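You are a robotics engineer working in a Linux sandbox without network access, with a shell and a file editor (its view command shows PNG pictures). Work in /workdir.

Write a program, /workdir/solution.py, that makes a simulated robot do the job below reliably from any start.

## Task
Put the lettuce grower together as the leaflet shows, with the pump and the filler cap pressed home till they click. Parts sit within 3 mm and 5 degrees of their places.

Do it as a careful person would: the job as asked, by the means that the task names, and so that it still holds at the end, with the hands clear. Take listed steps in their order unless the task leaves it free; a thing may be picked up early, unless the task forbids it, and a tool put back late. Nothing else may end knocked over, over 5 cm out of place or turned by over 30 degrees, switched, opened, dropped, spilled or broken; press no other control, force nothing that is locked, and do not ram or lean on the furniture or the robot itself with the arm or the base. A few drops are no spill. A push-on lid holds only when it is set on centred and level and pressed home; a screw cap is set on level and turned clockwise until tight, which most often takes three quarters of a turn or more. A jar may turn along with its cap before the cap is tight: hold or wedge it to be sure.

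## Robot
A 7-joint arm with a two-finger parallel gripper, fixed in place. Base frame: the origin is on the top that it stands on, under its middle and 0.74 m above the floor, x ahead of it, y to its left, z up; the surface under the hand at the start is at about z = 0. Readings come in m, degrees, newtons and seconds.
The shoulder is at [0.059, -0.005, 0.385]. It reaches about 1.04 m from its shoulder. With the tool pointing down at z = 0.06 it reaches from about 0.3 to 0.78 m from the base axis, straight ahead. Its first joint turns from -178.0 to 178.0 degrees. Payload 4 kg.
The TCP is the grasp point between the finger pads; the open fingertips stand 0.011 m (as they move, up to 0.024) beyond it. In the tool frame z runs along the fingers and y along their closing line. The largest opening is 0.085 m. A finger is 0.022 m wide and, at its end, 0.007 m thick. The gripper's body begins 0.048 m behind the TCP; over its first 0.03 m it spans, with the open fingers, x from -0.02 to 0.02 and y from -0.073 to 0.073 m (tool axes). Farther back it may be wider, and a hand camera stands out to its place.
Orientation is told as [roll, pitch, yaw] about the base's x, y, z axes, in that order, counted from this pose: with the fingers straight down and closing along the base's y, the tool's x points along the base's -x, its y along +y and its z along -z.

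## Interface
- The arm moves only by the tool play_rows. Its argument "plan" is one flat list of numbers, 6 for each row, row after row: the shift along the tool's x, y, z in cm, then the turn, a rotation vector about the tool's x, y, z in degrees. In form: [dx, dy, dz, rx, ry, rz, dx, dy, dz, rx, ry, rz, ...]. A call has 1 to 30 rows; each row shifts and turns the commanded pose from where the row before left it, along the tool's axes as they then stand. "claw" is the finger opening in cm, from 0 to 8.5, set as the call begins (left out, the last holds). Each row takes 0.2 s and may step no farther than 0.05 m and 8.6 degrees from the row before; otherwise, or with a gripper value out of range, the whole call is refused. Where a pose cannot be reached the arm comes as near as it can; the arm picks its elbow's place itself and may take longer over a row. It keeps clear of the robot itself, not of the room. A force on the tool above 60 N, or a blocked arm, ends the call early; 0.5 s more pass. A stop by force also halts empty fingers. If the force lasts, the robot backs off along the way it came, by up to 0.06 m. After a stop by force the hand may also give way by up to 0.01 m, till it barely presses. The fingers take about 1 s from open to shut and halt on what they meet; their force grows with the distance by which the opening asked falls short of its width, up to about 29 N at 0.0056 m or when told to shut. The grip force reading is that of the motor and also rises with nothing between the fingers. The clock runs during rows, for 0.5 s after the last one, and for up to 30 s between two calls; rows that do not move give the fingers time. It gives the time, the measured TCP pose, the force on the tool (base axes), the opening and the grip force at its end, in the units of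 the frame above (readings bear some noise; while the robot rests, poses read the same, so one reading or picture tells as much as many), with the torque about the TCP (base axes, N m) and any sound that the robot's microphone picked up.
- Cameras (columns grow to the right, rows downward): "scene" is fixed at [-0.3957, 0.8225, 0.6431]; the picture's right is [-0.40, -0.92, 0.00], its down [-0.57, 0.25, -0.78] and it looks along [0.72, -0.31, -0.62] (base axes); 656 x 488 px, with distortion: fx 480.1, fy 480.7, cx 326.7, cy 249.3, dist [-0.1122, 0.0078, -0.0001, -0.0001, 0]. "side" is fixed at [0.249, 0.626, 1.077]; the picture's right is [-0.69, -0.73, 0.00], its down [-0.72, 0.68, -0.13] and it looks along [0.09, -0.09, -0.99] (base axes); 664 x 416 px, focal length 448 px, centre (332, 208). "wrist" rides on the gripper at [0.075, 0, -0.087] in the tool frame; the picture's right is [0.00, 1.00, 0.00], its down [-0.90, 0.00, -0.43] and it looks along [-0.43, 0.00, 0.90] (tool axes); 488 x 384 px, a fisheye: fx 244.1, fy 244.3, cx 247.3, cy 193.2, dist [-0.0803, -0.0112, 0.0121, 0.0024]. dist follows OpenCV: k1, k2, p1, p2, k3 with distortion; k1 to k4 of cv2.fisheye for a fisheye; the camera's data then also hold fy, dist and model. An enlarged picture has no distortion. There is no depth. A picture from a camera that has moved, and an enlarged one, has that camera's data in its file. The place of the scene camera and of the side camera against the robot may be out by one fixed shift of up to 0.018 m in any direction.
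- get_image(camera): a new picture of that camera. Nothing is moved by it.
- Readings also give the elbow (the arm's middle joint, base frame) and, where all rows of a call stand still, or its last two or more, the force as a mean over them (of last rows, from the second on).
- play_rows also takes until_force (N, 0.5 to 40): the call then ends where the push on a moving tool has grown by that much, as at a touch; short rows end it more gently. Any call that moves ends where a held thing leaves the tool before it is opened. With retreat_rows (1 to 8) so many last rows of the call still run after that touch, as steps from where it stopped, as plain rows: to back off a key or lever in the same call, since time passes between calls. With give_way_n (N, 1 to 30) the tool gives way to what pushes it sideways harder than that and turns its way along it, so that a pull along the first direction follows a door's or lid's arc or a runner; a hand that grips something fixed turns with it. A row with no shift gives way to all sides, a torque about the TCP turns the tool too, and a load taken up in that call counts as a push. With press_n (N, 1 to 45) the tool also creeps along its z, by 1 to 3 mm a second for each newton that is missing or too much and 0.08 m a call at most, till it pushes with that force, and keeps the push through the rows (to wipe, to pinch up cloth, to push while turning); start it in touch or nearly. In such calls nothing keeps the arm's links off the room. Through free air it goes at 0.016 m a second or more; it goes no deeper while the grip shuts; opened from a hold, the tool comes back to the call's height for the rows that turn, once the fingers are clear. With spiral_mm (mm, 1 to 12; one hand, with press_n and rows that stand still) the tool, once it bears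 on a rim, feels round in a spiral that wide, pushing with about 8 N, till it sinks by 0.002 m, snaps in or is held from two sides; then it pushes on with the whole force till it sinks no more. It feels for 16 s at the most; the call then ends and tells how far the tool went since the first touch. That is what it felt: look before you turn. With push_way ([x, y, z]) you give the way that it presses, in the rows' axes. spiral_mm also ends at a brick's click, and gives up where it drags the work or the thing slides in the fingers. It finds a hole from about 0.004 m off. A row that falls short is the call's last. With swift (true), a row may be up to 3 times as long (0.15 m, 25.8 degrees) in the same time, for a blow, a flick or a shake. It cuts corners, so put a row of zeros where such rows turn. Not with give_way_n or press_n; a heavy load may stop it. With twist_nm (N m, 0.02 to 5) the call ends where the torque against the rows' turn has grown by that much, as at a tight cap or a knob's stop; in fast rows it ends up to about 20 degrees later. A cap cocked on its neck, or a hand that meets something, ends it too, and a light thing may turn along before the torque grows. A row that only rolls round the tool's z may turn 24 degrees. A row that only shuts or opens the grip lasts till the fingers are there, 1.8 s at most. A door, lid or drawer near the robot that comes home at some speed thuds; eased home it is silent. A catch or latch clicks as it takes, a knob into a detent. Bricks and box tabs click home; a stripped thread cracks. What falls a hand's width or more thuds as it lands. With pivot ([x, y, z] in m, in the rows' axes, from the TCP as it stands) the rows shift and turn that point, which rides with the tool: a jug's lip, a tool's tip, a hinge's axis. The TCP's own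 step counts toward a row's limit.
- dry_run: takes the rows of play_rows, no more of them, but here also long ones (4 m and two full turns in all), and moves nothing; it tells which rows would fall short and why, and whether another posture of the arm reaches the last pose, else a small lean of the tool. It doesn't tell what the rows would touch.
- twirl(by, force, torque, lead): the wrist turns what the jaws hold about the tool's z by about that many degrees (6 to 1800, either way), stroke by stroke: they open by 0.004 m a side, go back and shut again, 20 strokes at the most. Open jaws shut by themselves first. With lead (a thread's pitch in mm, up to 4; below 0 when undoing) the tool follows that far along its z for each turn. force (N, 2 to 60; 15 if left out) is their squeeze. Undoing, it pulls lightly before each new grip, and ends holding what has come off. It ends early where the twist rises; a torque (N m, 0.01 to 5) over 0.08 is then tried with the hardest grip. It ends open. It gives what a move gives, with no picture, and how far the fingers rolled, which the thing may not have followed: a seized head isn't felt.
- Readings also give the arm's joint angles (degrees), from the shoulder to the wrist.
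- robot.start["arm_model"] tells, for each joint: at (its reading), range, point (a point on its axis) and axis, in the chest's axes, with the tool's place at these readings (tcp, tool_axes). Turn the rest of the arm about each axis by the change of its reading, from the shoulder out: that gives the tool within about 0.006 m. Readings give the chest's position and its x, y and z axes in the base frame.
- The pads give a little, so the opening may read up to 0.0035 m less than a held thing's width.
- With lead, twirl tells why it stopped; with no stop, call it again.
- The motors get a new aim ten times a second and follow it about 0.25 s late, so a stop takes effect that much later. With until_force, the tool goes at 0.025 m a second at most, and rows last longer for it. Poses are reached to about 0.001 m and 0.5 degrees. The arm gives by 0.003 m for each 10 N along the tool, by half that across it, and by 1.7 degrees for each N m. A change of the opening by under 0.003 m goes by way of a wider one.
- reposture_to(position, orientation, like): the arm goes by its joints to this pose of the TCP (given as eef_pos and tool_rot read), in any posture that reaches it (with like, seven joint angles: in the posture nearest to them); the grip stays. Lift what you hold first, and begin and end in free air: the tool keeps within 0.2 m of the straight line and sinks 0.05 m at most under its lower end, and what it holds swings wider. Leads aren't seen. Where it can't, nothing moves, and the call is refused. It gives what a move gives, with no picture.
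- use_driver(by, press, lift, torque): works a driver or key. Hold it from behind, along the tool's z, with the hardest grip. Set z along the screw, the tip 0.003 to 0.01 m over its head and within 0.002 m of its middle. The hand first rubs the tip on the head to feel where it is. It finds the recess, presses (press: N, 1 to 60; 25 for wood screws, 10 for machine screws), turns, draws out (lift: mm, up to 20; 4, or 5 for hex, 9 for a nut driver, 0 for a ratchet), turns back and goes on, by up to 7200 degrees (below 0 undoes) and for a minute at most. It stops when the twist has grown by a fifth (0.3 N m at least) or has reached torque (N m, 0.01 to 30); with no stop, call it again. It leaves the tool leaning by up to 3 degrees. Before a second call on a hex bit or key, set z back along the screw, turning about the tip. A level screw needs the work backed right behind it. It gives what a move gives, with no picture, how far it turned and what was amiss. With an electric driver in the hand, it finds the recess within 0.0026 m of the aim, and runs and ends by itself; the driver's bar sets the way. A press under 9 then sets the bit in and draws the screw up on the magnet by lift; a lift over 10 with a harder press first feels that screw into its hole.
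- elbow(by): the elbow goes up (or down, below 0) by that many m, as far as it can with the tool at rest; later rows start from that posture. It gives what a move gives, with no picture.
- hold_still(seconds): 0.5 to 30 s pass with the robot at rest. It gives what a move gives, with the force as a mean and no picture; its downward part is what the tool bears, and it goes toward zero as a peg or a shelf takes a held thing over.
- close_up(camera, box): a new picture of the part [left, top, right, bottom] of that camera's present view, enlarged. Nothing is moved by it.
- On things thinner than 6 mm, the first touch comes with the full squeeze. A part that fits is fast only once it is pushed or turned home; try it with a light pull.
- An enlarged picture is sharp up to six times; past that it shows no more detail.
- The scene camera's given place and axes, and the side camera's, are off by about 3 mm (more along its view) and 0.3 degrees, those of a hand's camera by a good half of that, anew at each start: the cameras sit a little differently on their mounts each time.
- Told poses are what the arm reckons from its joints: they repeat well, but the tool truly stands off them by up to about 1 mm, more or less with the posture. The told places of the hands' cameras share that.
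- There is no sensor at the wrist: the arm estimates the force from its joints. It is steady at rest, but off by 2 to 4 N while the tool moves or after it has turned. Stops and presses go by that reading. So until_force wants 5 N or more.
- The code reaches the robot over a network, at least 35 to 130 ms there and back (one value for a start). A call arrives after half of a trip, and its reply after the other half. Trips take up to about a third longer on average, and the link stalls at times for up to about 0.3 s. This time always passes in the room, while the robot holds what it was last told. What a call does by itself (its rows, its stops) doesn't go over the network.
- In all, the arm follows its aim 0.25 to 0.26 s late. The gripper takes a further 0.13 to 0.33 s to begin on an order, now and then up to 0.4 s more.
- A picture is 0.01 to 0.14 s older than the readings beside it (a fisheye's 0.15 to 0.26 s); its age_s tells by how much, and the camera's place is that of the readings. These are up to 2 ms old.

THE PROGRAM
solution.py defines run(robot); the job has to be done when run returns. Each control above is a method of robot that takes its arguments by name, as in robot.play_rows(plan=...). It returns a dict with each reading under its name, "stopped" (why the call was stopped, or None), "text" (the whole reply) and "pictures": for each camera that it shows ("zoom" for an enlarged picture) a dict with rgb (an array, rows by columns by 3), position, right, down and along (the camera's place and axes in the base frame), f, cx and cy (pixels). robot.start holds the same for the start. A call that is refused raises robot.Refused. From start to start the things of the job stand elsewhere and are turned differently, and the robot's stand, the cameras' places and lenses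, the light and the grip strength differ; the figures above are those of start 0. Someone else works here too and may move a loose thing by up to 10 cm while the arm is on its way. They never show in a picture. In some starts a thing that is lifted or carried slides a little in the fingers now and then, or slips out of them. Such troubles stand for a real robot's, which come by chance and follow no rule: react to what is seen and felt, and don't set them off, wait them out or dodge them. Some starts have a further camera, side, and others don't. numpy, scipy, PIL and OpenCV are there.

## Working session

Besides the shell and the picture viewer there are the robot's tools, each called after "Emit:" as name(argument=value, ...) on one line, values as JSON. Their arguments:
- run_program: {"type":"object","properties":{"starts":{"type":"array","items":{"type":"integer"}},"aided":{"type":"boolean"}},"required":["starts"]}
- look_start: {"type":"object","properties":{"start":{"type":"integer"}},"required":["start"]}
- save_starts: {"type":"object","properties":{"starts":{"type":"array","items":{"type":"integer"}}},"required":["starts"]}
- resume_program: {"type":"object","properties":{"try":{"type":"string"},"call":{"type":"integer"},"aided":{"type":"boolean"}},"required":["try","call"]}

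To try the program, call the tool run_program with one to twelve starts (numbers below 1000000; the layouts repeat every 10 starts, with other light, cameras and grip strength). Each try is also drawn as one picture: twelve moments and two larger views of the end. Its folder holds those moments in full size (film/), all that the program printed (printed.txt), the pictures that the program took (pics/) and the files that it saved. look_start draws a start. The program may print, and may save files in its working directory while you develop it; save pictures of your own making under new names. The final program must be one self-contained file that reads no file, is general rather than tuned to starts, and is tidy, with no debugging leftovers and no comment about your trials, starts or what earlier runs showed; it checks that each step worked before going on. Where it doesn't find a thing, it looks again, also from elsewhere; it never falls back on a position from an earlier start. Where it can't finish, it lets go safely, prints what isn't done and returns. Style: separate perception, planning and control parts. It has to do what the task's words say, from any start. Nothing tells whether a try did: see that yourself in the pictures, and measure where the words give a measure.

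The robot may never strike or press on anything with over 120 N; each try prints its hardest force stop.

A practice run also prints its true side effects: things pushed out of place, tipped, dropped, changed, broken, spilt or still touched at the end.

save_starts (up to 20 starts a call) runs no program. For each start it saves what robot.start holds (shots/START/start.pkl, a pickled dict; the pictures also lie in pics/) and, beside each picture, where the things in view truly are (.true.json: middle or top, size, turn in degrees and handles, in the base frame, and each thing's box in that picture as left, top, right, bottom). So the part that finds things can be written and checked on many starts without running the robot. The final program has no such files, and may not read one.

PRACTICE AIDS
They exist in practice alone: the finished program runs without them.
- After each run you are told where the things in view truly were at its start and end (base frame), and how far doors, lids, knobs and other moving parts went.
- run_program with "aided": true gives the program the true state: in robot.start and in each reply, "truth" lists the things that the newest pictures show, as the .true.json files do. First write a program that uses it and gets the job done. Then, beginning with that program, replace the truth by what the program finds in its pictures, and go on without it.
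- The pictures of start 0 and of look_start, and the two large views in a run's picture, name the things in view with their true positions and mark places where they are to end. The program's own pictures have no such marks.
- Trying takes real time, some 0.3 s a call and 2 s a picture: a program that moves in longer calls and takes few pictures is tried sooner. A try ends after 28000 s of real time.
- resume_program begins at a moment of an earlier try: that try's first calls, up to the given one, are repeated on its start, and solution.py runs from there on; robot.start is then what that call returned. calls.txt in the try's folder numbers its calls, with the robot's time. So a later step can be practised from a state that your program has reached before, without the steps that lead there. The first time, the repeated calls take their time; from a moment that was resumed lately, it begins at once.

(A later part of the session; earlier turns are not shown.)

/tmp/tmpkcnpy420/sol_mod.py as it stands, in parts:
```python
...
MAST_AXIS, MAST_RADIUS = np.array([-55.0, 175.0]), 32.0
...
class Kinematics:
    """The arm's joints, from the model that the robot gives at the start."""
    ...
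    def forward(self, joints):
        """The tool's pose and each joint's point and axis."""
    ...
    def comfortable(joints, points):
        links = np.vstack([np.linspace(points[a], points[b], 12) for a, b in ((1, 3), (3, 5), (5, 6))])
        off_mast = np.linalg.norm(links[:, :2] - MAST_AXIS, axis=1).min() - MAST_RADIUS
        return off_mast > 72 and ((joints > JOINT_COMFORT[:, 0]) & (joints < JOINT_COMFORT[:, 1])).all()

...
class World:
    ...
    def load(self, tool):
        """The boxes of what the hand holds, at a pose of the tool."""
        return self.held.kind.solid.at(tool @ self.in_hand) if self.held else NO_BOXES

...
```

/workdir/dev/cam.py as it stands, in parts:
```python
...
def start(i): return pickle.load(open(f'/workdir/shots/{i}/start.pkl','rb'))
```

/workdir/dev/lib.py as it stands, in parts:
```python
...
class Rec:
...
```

View /workdir/runs/057_start24121/film.png

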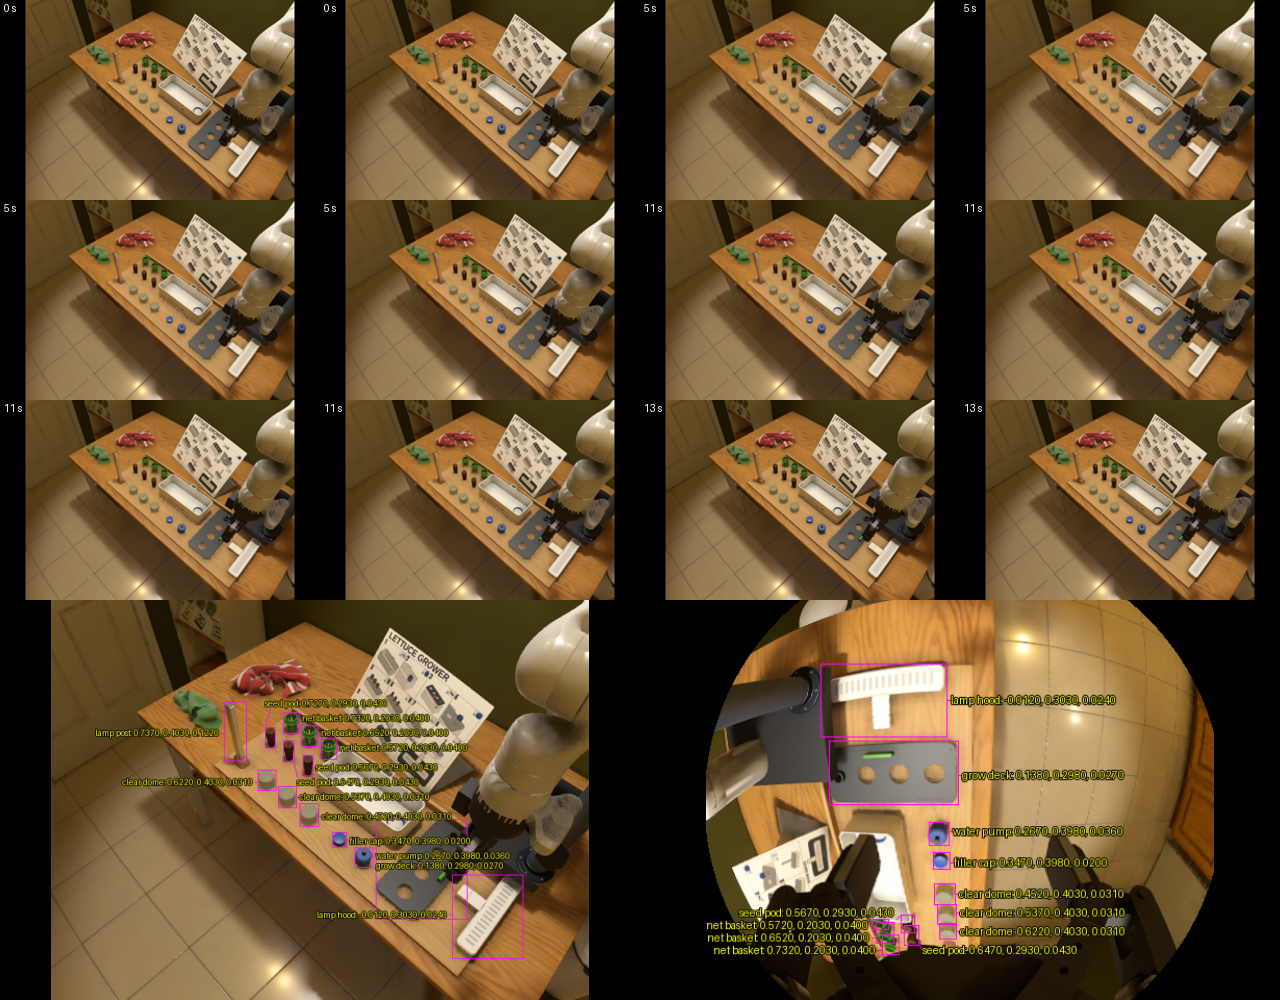

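Emit:
run_program(starts=[24121,26123,28125,29126,30127], aided=true)

```text
start 24121: the program ran to its end; ended at 72 s after 63 calls; force stops 0; side effects: none; picture: runs/058_start24121/film.png
truly, at the start (base frame, m): grow deck middle [0.138, 0.298, 0.027], turned -90.0 degrees; net basket middle [0.572, 0.203, 0.04], turned -180.0 degrees; seed pod middle [0.567, 0.293, 0.043], turned -180.0 degrees; clear dome middle [0.452, 0.403, 0.031], turned -180.0 degrees; net basket middle [0.652, 0.203, 0.04], turned -180.0 degrees; seed pod middle [0.647, 0.293, 0.043], turned -180.0 degrees; clear dome middle [0.537, 0.403, 0.031], turned -180.0 degrees; net basket middle [0.732, 0.203, 0.04], turned -180.0 degrees; seed pod middle [0.727, 0.293, 0.043], turned -180.0 degrees; clear dome middle [0.622, 0.403, 0.031], turned -180.0 degrees; lamp post middle [0.737, 0.403, 0.122], turned -180.0 degrees; lamp hood middle [-0.012, 0.303, 0.024], turned -90.0 degrees; water pump middle [0.267, 0.398, 0.036], turned -180.0 degrees; filler cap middle [0.347, 0.398, 0.02], turned -180.0 degrees
truly, at the end (base frame, m): grow deck middle [0.138, 0.298, 0.027], turned -90.0 degrees; net basket middle [0.572, 0.203, 0.04], turned -180.0 degrees; seed pod middle [0.567, 0.293, 0.043], turned -180.0 degrees; clear dome middle [0.452, 0.403, 0.031], turned -180.0 degrees; net basket middle [0.652, 0.203, 0.04], turned -180.0 degrees; seed pod middle [0.647, 0.293, 0.043], turned -180.0 degrees; clear dome middle [0.537, 0.403, 0.031], turned -180.0 degrees; net basket middle [0.732, 0.203, 0.04], turned -180.0 degrees; seed pod middle [0.727, 0.293, 0.043], turned -180.0 degrees; clear dome middle [0.622, 0.403, 0.031], turned -180.0 degrees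; lamp post middle [0.737, 0.403, 0.122], turned -180.0 degrees; lamp hood middle [-0.012, 0.303, 0.024], turned -90.0 degrees; water pump middle [0.267, 0.398, 0.036], turned -180.0 degrees; filler cap middle [0.347, 0.398, 0.02], turned -180.0 degrees; grower tank middle [0.372, 0.245, 0.051], turned -180.0 degrees; grower board middle [0.362, 0.303, 0.019], turned -180.0 degrees
2 Setback with the pump: the arm stopped short: stopped in row 1: the arm was blocked (arm near the robot's body); the commanded pose is now the measured one
6 Setback with the pump: the arm stopped short: stopped in row 1: the arm was blocked (arm near the robot's body); the commanded pose is now the measured one
10 Setback with the pump: the arm stopped short: stopped in row 2: the arm was blocked (arm near the robot's body); the commanded pose is now the measured one
24 Setback with the pump: the arm stopped short: stopped in row 9: the arm was blocked (arm near the robot's body); the commanded pose is now the measured one
36 Setback with the pump: the arm stopped short: stopped in row 8: the arm was blocked (arm near the robot's body); the commanded pose is now the measured one
48 Setback with the pump: the arm stopped short: stopped in row 10: the arm was blocked (arm near the robot's body); the commanded pose is now the measured one
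60 Setback with the pump: the arm stopped short: stopped in row 12: the arm was blocked (arm near the robot's body); the commanded pose is now the measured one
Not fitted: pump, deck, filler cap, basket, basket, basket, pod, pod, pod, dome, dome, dome, post, hood

start 26123: the program ran to its end; ended at 589 s after 348 calls; force stops 0; side effects: none; picture: runs/058_start26123/film.png
truly, at the start (base frame, m): grow deck middle [0.138, 0.298, 0.027], turned -90.0 degrees; net basket middle [0.572, 0.203, 0.04], turned -180.0 degrees; seed pod middle [0.567, 0.293, 0.043], turned -180.0 degrees; clear dome middle [0.452, 0.403, 0.031], turned -180.0 degrees; net basket middle [0.652, 0.203, 0.04], turned -180.0 degrees; seed pod middle [0.647, 0.293, 0.043], turned -180.0 degrees; clear dome middle [0.537, 0.403, 0.031], turned -180.0 degrees; net basket middle [0.732, 0.203, 0.04], turned -180.0 degrees; seed pod middle [0.727, 0.293, 0.043], turned -180.0 degrees; clear dome middle [0.622, 0.403, 0.031], turned -180.0 degrees; lamp post middle [0.737, 0.403, 0.122], turned -180.0 degrees; lamp hood middle [-0.012, 0.303, 0.024], turned -90.0 degrees; water pump middle [0.267, 0.398, 0.036], turned -180.0 degrees; filler cap middle [0.347, 0.398, 0.02], turned -180.0 degrees; grower tank middle [0.372, 0.245, 0.051], turned -180.0 degrees; grower board middle [0.362, 0.303, 0.019], turned -180.0 degrees
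truly, at the end (base frame, m): grow deck middle [0.372, 0.259, 0.097], turned -180.0 degrees; net basket middle [0.329, 0.258, 0.082], turned 180.0 degrees; seed pod middle [0.329, 0.258, 0.089], turned 163.0 degrees; clear dome middle [0.33, 0.258, 0.116], turned 180.0 degrees; net basket middle [0.399, 0.258, 0.082], turned -180.0 degrees; seed pod middle [0.399, 0.258, 0.089], turned -180.0 degrees; clear dome middle [0.4, 0.258, 0.116], turned -180.0 degrees; net basket middle [0.47, 0.259, 0.082], turned 180.0 degrees; seed pod middle [0.471, 0.258, 0.089], turned 180.0 degrees; clear dome middle [0.471, 0.259, 0.116], turned 180.0 degrees; lamp post middle [0.372, 0.184, 0.142], turned -180.0 degrees; lamp hood middle [0.372, 0.229, 0.242], turned 180.0 degrees; water pump middle [0.274, 0.258, 0.044], turned 180.0 degrees; filler cap middle [0.267, 0.259, 0.102], turned -180.0 degrees; grower tank middle [0.372, 0.245, 0.051], turned -180.0 degrees; grower board middle [0.362, 0.303, 0.019], turned -180.0 degrees
154 Setback with the pod: the pod has left the fingers
The grower is put together.

start 28125: the program ran to its end; ended at 550 s after 324 calls; force stops 0; side effects: none; picture: runs/058_start28125/film.png
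truly, at the start (base frame, m): grow deck middle [0.138, 0.298, 0.027], turned -90.0 degrees; net basket middle [0.572, 0.203, 0.04], turned -180.0 degrees; seed pod middle [0.567, 0.293, 0.043], turned -180.0 degrees; clear dome middle [0.452, 0.403, 0.031], turned -180.0 degrees; net basket middle [0.652, 0.203, 0.04], turned -180.0 degrees; seed pod middle [0.647, 0.293, 0.043], turned -180.0 degrees; clear dome middle [0.537, 0.403, 0.031], turned -180.0 degrees; net basket middle [0.732, 0.203, 0.04], turned -180.0 degrees; seed pod middle [0.727, 0.293, 0.043], turned -180.0 degrees; clear dome middle [0.622, 0.403, 0.031], turned -180.0 degrees; lamp post middle [0.737, 0.403, 0.122], turned -180.0 degrees; lamp hood middle [-0.012, 0.303, 0.024], turned -90.0 degrees; water pump middle [0.267, 0.398, 0.036], turned -180.0 degrees; filler cap middle [0.347, 0.398, 0.02], turned -180.0 degrees; grower leaflet middle [0.463, -0.058, 0.133], turned 177.0 degrees; grower tank middle [0.372, 0.245, 0.051], turned -180.0 degrees
truly, at the end (base frame, m): grow deck middle [0.371, 0.258, 0.097], turned -180.0 degrees; net basket middle [0.329, 0.257, 0.082], turned 180.0 degrees; seed pod middle [0.33, 0.257, 0.089], turned 179.0 degrees; clear dome middle [0.33, 0.258, 0.116], turned 180.0 degrees; net basket middle [0.398, 0.258, 0.082], turned -179.0 degrees; seed pod middle [0.398, 0.257, 0.089], turned 180.0 degrees; clear dome middle [0.399, 0.258, 0.116], turned -180.0 degrees; net basket middle [0.469, 0.258, 0.082], turned -180.0 degrees; seed pod middle [0.469, 0.257, 0.089], turned 179.0 degrees; clear dome middle [0.469, 0.257, 0.116], turned -180.0 degrees; lamp post middle [0.371, 0.184, 0.142], turned -180.0 degrees; lamp hood middle [0.371, 0.229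, 0.242], turned -180.0 degrees; water pump middle [0.274, 0.258, 0.044], turned 180.0 degrees; filler cap middle [0.266, 0.258, 0.102], turned -180.0 degrees; grower tank middle [0.372, 0.245, 0.051], turned -180.0 degrees; grower board middle [0.362, 0.303, 0.019], turned -180.0 degrees
The grower is put together.

start 29126: the program ran to its end; ended at 537 s after 329 calls; force stops 0; side effects: none; picture: runs/058_start29126/film.png
truly, at the start (base frame, m): grow deck middle [0.138, 0.298, 0.027], turned -90.0 degrees; net basket middle [0.572, 0.203, 0.04], turned -180.0 degrees; seed pod middle [0.567, 0.293, 0.043], turned -180.0 degrees; clear dome middle [0.452, 0.403, 0.031], turned -180.0 degrees; net basket middle [0.652, 0.203, 0.04], turned -180.0 degrees; seed pod middle [0.647, 0.293, 0.043], turned -180.0 degrees; clear dome middle [0.537, 0.403, 0.031], turned -180.0 degrees; net basket middle [0.732, 0.203, 0.04], turned -180.0 degrees; seed pod middle [0.727, 0.293, 0.043], turned -180.0 degrees; clear dome middle [0.622, 0.403, 0.031], turned -180.0 degrees; lamp post middle [0.737, 0.403, 0.122], turned -180.0 degrees; lamp hood middle [-0.012, 0.303, 0.024], turned -90.0 degrees; water pump middle [0.267, 0.398, 0.036], turned -180.0 degrees; filler cap middle [0.347, 0.398, 0.02], turned -180.0 degrees; grower leaflet middle [0.443, -0.037, 0.133], turned -168.0 degrees; grower tank middle [0.372, 0.245, 0.051], turned -180.0 degrees
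truly, at the end (base frame, m): grow deck middle [0.371, 0.257, 0.097], turned -180.0 degrees; net basket middle [0.329, 0.257, 0.082], turned -180.0 degrees; seed pod middle [0.33, 0.258, 0.089], turned 179.0 degrees; clear dome middle [0.33, 0.257, 0.116], turned -180.0 degrees; net basket middle [0.398, 0.257, 0.082], turned -179.0 degrees; seed pod middle [0.399, 0.256, 0.089], turned -179.0 degrees; clear dome middle [0.399, 0.258, 0.116], turned -179.0 degrees; net basket middle [0.47, 0.257, 0.082], turned -180.0 degrees; seed pod middle [0.469, 0.258, 0.089], turned 180.0 degrees; clear dome middle [0.47, 0.257, 0.116], turned -180.0 degrees; lamp post middle [0.372, 0.184, 0.142], turned -180.0 degrees; lamp hood middle [0.371, 0.229, 0.242], turned -180.0 degrees; water pump middle [0.274, 0.258, 0.044], turned 180.0 degrees; filler cap middle [0.266, 0.257, 0.102], turned -180.0 degrees; grower tank middle [0.372, 0.245, 0.051], turned -180.0 degrees; grower board middle [0.362, 0.303, 0.019], turned -180.0 degrees
The grower is put together.

start 30127: the program ran to its end; ended at 537 s after 323 calls; force stops 0; side effects: none; picture: runs/058_start30127/film.png
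truly, at the start (base frame, m): grow deck middle [0.138, 0.298, 0.027], turned -90.0 degrees; net basket middle [0.572, 0.203, 0.04], turned -180.0 degrees; seed pod middle [0.567, 0.293, 0.043], turned -180.0 degrees; clear dome middle [0.452, 0.403, 0.031], turned -180.0 degrees; net basket middle [0.652, 0.203, 0.04], turned -180.0 degrees; seed pod middle [0.647, 0.293, 0.043], turned -180.0 degrees; clear dome middle [0.537, 0.403, 0.031], turned -180.0 degrees; net basket middle [0.732, 0.203, 0.04], turned -180.0 degrees; seed pod middle [0.727, 0.293, 0.043], turned -180.0 degrees; clear dome middle [0.622, 0.403, 0.031], turned -180.0 degrees; lamp post middle [0.737, 0.403, 0.122], turned -180.0 degrees; lamp hood middle [-0.012, 0.303, 0.024], turned -90.0 degrees; water pump middle [0.267, 0.398, 0.036], turned -180.0 degrees; filler cap middle [0.347, 0.398, 0.02], turned -180.0 degrees; grower tank middle [0.372, 0.245, 0.051], turned -180.0 degrees; grower board middle [0.362, 0.303, 0.019], turned -180.0 degrees
truly, at the end (base frame, m): grow deck middle [0.372, 0.258, 0.097], turned 180.0 degrees; net basket middle [0.33, 0.258, 0.082], turned 180.0 degrees; seed pod middle [0.33, 0.259, 0.089], turned 178.0 degrees; clear dome middle [0.331, 0.259, 0.116], turned 179.0 degrees; net basket middle [0.4, 0.258, 0.082], turned 179.0 degrees; seed pod middle [0.401, 0.259, 0.089], turned 180.0 degrees; clear dome middle [0.401, 0.258, 0.116], turned 179.0 degrees; net basket middle [0.47, 0.258, 0.082], turned 180.0 degrees; seed pod middle [0.471, 0.258, 0.089], turned 179.0 degrees; clear dome middle [0.47, 0.258, 0.116], turned 180.0 degrees; lamp post middle [0.372, 0.184, 0.142], turned -180.0 degrees; lamp hood middle [0.372, 0.229, 0.242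], turned 180.0 degrees; water pump middle [0.274, 0.258, 0.044], turned -180.0 degrees; filler cap middle [0.267, 0.259, 0.102], turned 179.0 degrees; grower tank middle [0.372, 0.245, 0.051], turned -180.0 degrees; grower board middle [0.362, 0.303, 0.019], turned -180.0 degrees
The grower is put together.
```

```bash
cd /workdir/dev; cat calls.py; python3 - <<'E'
from lib import *
r=Rec('058_start24121'); s=r.d['start']; K=Kinematics(s)
def mast(j):
    t,pts,ax=K.forward(np.array(j)); links=np.vstack([np.linspace(pts[a],pts[b],12) for a,b in ((1,3),(3,5),(5,6))])
    d=np.linalg.norm(links[:,:2]-MAST_AXIS,axis=1)-MAST_RADIUS
    return f'mast {d.min():.0f} at {links[d.argmin()]}'
print('start',s['eef_pos'],s['tool_rot'],s['joint angles'],s['elbow'],mast(s['joint angles']))
print([x for x in s['arm_model']['range']])
for i,(n,kw,q) in enumerate(r.calls):
    if 'joint angles' in q: print(i,n,len(kw.get('plan',[]))//6,np.array(q['eef_pos'])*1000,np.array(q['tool_rot']),np.array(q['joint angles']),mast(q['joint angles']),str(q['stopped'])[:18])
E
```

```text
from lib import *
r=Rec(sys.argv[1])
for i in range(int(sys.argv[2]),min(len(r.calls),int(sys.argv[3]))):
    n,kw,rep=r.calls[i]
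    if 'eef_pos' in rep:
        p=np.array(kw.get('plan',[])).reshape(-1,6)
        print(i,n[:4],len(p),{k:v for k,v in kw.items() if k not in('plan','position','orientation','like')} or '',np.array(rep['eef_pos'])*1000,rep['tool_rot'],'F',rep['contact_force'],'w%.1f'%(1000*rep['width']),np.array(rep['joint angles']).round().astype(int) if len(sys.argv)>4 else '',rep.get('heard') or '',(rep['stopped'] or '')[:45])
    else: print(i,n)
start [0.0518, 0.4571, 0.3585] [0.0, 0.0, 0.0] [87.4, 22.7, -5.0, 87.0, 2.0, 70.4, 87.4] [0.0731, 0.162, 0.7731] mast 95 at [ 70.9 188.3 763.7]
[[-175.0, 175.0], [-126.0, 126.0], [-175.0, 175.0], [2.0, 145.0], [-175.0, 175.0], [-117.0, 117.0], [-175.0, 175.0]]
1 play_rows 7 [ 52.3 457.2 359. ] [0.1 0.  0. ] [87.2 22.7 -5.2 86.9  2.1 70.4 87.3] mast 95 at [ 71.4 188.3 763.7] stopped in row 1: 
5 play_rows 7 [ 52.3 457.2 359. ] [0.1 0.  0. ] [87.  22.7 -5.4 86.9  2.2 70.4 87.2] mast 96 at [ 72.  188.2 763.7] stopped in row 1: 
9 play_rows 7 [ 52.3 457.3 361.3] [0.2 0.  0.1] [86.7 22.5 -5.9 86.7  2.4 70.7 87.1] mast 96 at [ 72.7 186.8 764.5] stopped in row 2: 
13 play_rows 7 [ 64.4 486.6 428.4] [-0.2  0.  -9.9] [86.4 24.7 -4.8 70.8  1.9 84.8 79.2] mast 99 at [ 76.4 174.7 767.3] None
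15 play_rows 16 [385.  309.2 348.7] [   0.    -0.3 -109.7] [58.3 22.5 21.3 90.2 -8.4 69.1 34.8] mast 163 at [111.6  72.8 596.4] None
17 play_rows 13 [655.7 231.  349.4] [   0.    -0.3 -131. ] [ 28.9  51.4  25.7  38.5 -19.6  93.   35.8] mast 183 at [ 62.8  -4.7 384.8] None
19 play_rows 9 [563.1 394.1 348.1] [   0.1   -0.3 -114. ] [ 45.2  51.3  23.5  38.6 -17.9  92.7  35.3] mast 179 at [ 85.1  17.5 408.5] None
21 play_rows 9 [383.7 403.5 348.5] [  -0.1   -0.1 -101.5] [ 63.8  31.5  21.8  76.  -11.6  74.8  36.6] mast 154 at [109.6  88.1 547.3] None
23 play_rows 14 [193.8 412.2 349. ] [  0.   -0.3 -81.6] [82.3 20.2 14.4 93.  -5.2 67.7 31.6] mast 111 at [ 85.2 144.7 779.2] stopped in row 9: 
27 play_rows 12 [388.5 313.5 349.8] [  -0.2   -0.1 -109.6] [ 60.2  23.3  24.5  89.3 -10.2  69.7  36.5] mast 161 at [110.8  77.2 595. ] None
29 play_rows 13 [656.6 231.4 349.2] [  -0.2   -0.1 -130.8] [ 29.5  51.7  28.4  38.4 -22.1  93.4  36.9] mast 183 at [ 62.8  -4.7 384.8] None
31 play_rows 9 [564.4 394.4 350. ] [   0.1    0.  -113.9] [ 45.8  51.4  26.1  38.4 -20.   93.   36.2] mast 178 at [ 85.   17.8 408.5] None
33 play_rows 9 [384.5 403.7 349.6] [   0.     0.1 -101.5] [ 65.1  31.7  24.1  76.  -12.9  75.   37.7] mast 152 at [107.9  89.8 546.9] None
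35 play_rows 14 [209.2 415.6 349.9] [  0.    0.2 -83.2] [82.6 21.  17.7 91.8 -6.8 68.  33.3] mast 110 at [ 85.3 150.6 777. ] stopped in row 8: 
39 play_rows 12 [389.8 312.9 349.7] [   0.    -0.1 -109.4] [ 62.   23.7  27.3  89.3 -11.3  69.8  37.8] mast 158 at [109.2  80.1 594.3] None
41 play_rows 13 [657.7 231.4 349.6] [   0.     0.1 -130.6] [ 30.1  51.9  30.6  38.4 -23.8  93.6  37.8] mast 183 at [ 62.9  -4.6 384.8] None
43 play_rows 9 [564.  394.8 349.5] [   0.     0.1 -114. ] [ 45.8  51.3  26.   38.7 -20.1  92.8  36.1] mast 178 at [ 85.   17.8 408.5] None
45 play_rows 9 [383.3 404.1 349.1] [  -0.1    0.2 -101.5] [ 66.6  31.9  26.6  76.2 -14.3  75.1  38.7] mast 149 at [114.  110.3 578.8] None
47 play_rows 14 [167.6 407.8 349.6] [  0.3   0.1 -78.4] [83.5 18.2 11.1 95.5 -3.5 66.3 30.1] mast 110 at [ 80.5 131.1 784.2] stopped in row 10:
51 play_rows 13 [388.1 313.2 349.5] [  -0.1    0.  -109.6] [59.  23.1 22.6 89.5 -9.3 69.4 35.6] mast 162 at [111.9  75.4 595.4] None
53 play_rows 13 [657.1 231.2 349.7] [  -0.1    0.  -130.8] [ 29.   51.6  26.7  38.2 -20.7  93.3  36.4] mast 183 at [ 62.8  -4.7 384.8] None
55 play_rows 9 [564.3 394.8 349.4] [   0.1   -0.1 -113.8] [ 45.3  51.4  24.5  38.2 -18.7  92.9  35.8] mast 179 at [ 85.1  17.6 408.5] None
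57 play_rows 9 [383.9 403.2 348.9] [   0.     0.  -101.6] [ 64.3  31.5  22.7  76.1 -12.1  74.8  37. ] mast 153 at [108.9  88.5 547.3] None
59 play_rows 14 [111.5 388.3 349.9] [  0.3   0.  -71.5] [ 85.3  14.5   3.6 100.5  -0.7  64.9  27. ] mast 105 at [ 80.6 156.4 767.9] stopped in row 12:
```

```bash
cd /workdir/dev && python3 - <<'E'
from lib import *
import glob
rows=[]
seen=set()
for f in sorted(glob.glob('/workdir/runs/*/rec.pkl'))+sorted(glob.glob('/workdir/shots/*/start.pkl')):
    key=f.split('/')[-2].split('start')[-1]
    if key in seen or (('runs' in f) and f.split('/')[-2][:3]<'020'): continue
    d=pickle.load(open(f,'rb')); s=d.get('start',d)
    if s['time_s']>1: continue
    seen.add(key); K=Kinematics(s); j=np.array(s['joint angles'])
    t,pts,ax=K.forward(j); links=np.vstack([np.linspace(pts[a],pts[b],12) for a,b in ((1,3),(3,5),(5,6))])
    m=(np.linalg.norm(links[:,:2]-MAST_AXIS,axis=1)-MAST_RADIUS).min()
    rows.append((int(key)%10,key,np.array(s['eef_pos'])*1000,s['tool_rot'][2],j,m,K.comfortable(j,pts)))
for r in sorted(rows,key=lambda r:r[5])[:16]: print(r[1],r[2],r[3],r[4],f'{r[5]:.0f}',r[6])
A=np.array([[*r[2],r[3],*r[4]] for r in rows]); print(len(A)); print(A.min(0)); print(A.max(0)); print([r[1] for r in rows if not r[6]])
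E
```

```text
22 [-59.5 455.9 323.6] 0.0 [ 95.8  26.9 -13.2  87.9   6.5  65.9  69.7] 67 False
69 [-10.4 471.4 320.2] 0.0 [92.9 27.4 -8.3 87.2  4.2 65.8 78. ] 80 True
9100 [ 20.4 498.1 339. ] 0.0 [89.9 29.2 -7.3 80.4  3.8 70.6 82.5] 89 True
19 [ 15.5 459.4 277.5] 0.1 [88.7 28.5 -9.8 94.5  5.5 57.5 79.7] 93 True
24121 [ 51.8 457.1 358.5] 0.0 [87.4 22.7 -5.  87.   2.  70.4 87.4] 95 True
75 [ 75.2 417.3 377.7] -3.4 [ 76.4  16.6 -15.1  92.9   4.7  69.9  84.2] 113 True
52 [ 74.2 454.2 272.9] 0.0 [81.5 27.9 -9.5 96.4  5.3 56.  87.1] 113 True
6 [ 99.5 448.5 345.8] 0.0 [80.4 22.6 -6.3 89.7  2.6 67.9 92.8] 116 True
29 [104.3 448.  369.8] -0.1 [79.4 21.4 -6.9 86.9  2.6 71.9 93.4] 118 True
30 [126.4 473.9 332. ] 0.0 [79.2 26.7 -4.1 85.9  2.1 67.5 96.3] 119 True
74 [139.2 491.5 315.3] 0.0 [77.8 30.  -4.6 83.6  2.5 66.5 97.2] 123 True
39 [124.  442.9 286. ] -0.1 [75.2 26.1 -9.2 96.5  4.8 57.7 93.8] 129 True
76 [152.4 433.9 364. ] 0.1 [ 74.9  20.7  -4.1  89.    1.5  70.4 100.9] 130 True
26123 [155.5 420.6 360.4] 0.0 [ 74.7  19.2  -3.2  91.8   1.1  69.  101.9] 130 True
50 [184.4 421.7 372.3] 0.1 [ 69.9  19.7  -4.8  88.7   1.7  71.5 105.2] 141 True
65 [193.6 507.8 281.9] 0.1 [ 68.5  35.9 -11.4  80.4   7.3  64.4  99.2] 144 True
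63
[ -59.5  -35.1  264.    -3.4  -31.4   13.8  -65.1   75.1  -50.    52.1 -151.7]
[572.2 507.8 377.7   0.2  95.8  50.3  81.6 106.5  39.5  83.5 148.5]
['22']
```

```bash
cd /workdir; ls; wc -l src/*
```

```text
__pycache__
build.sh
dev
final_v1.py
final_v2.py
final_v3.py
final_v4.py
m_scene.png
m_side.png
m_wrist.png
pics
runs
shots
solution.py
src
src_v1
src_v2
src_v3
src_v4
start0
v.png
v1.png
v2.png
   384 src/a_kit.py
   585 src/b_perception.py
   636 src/c_planning.py
   799 src/d_control.py
  2404 total
```

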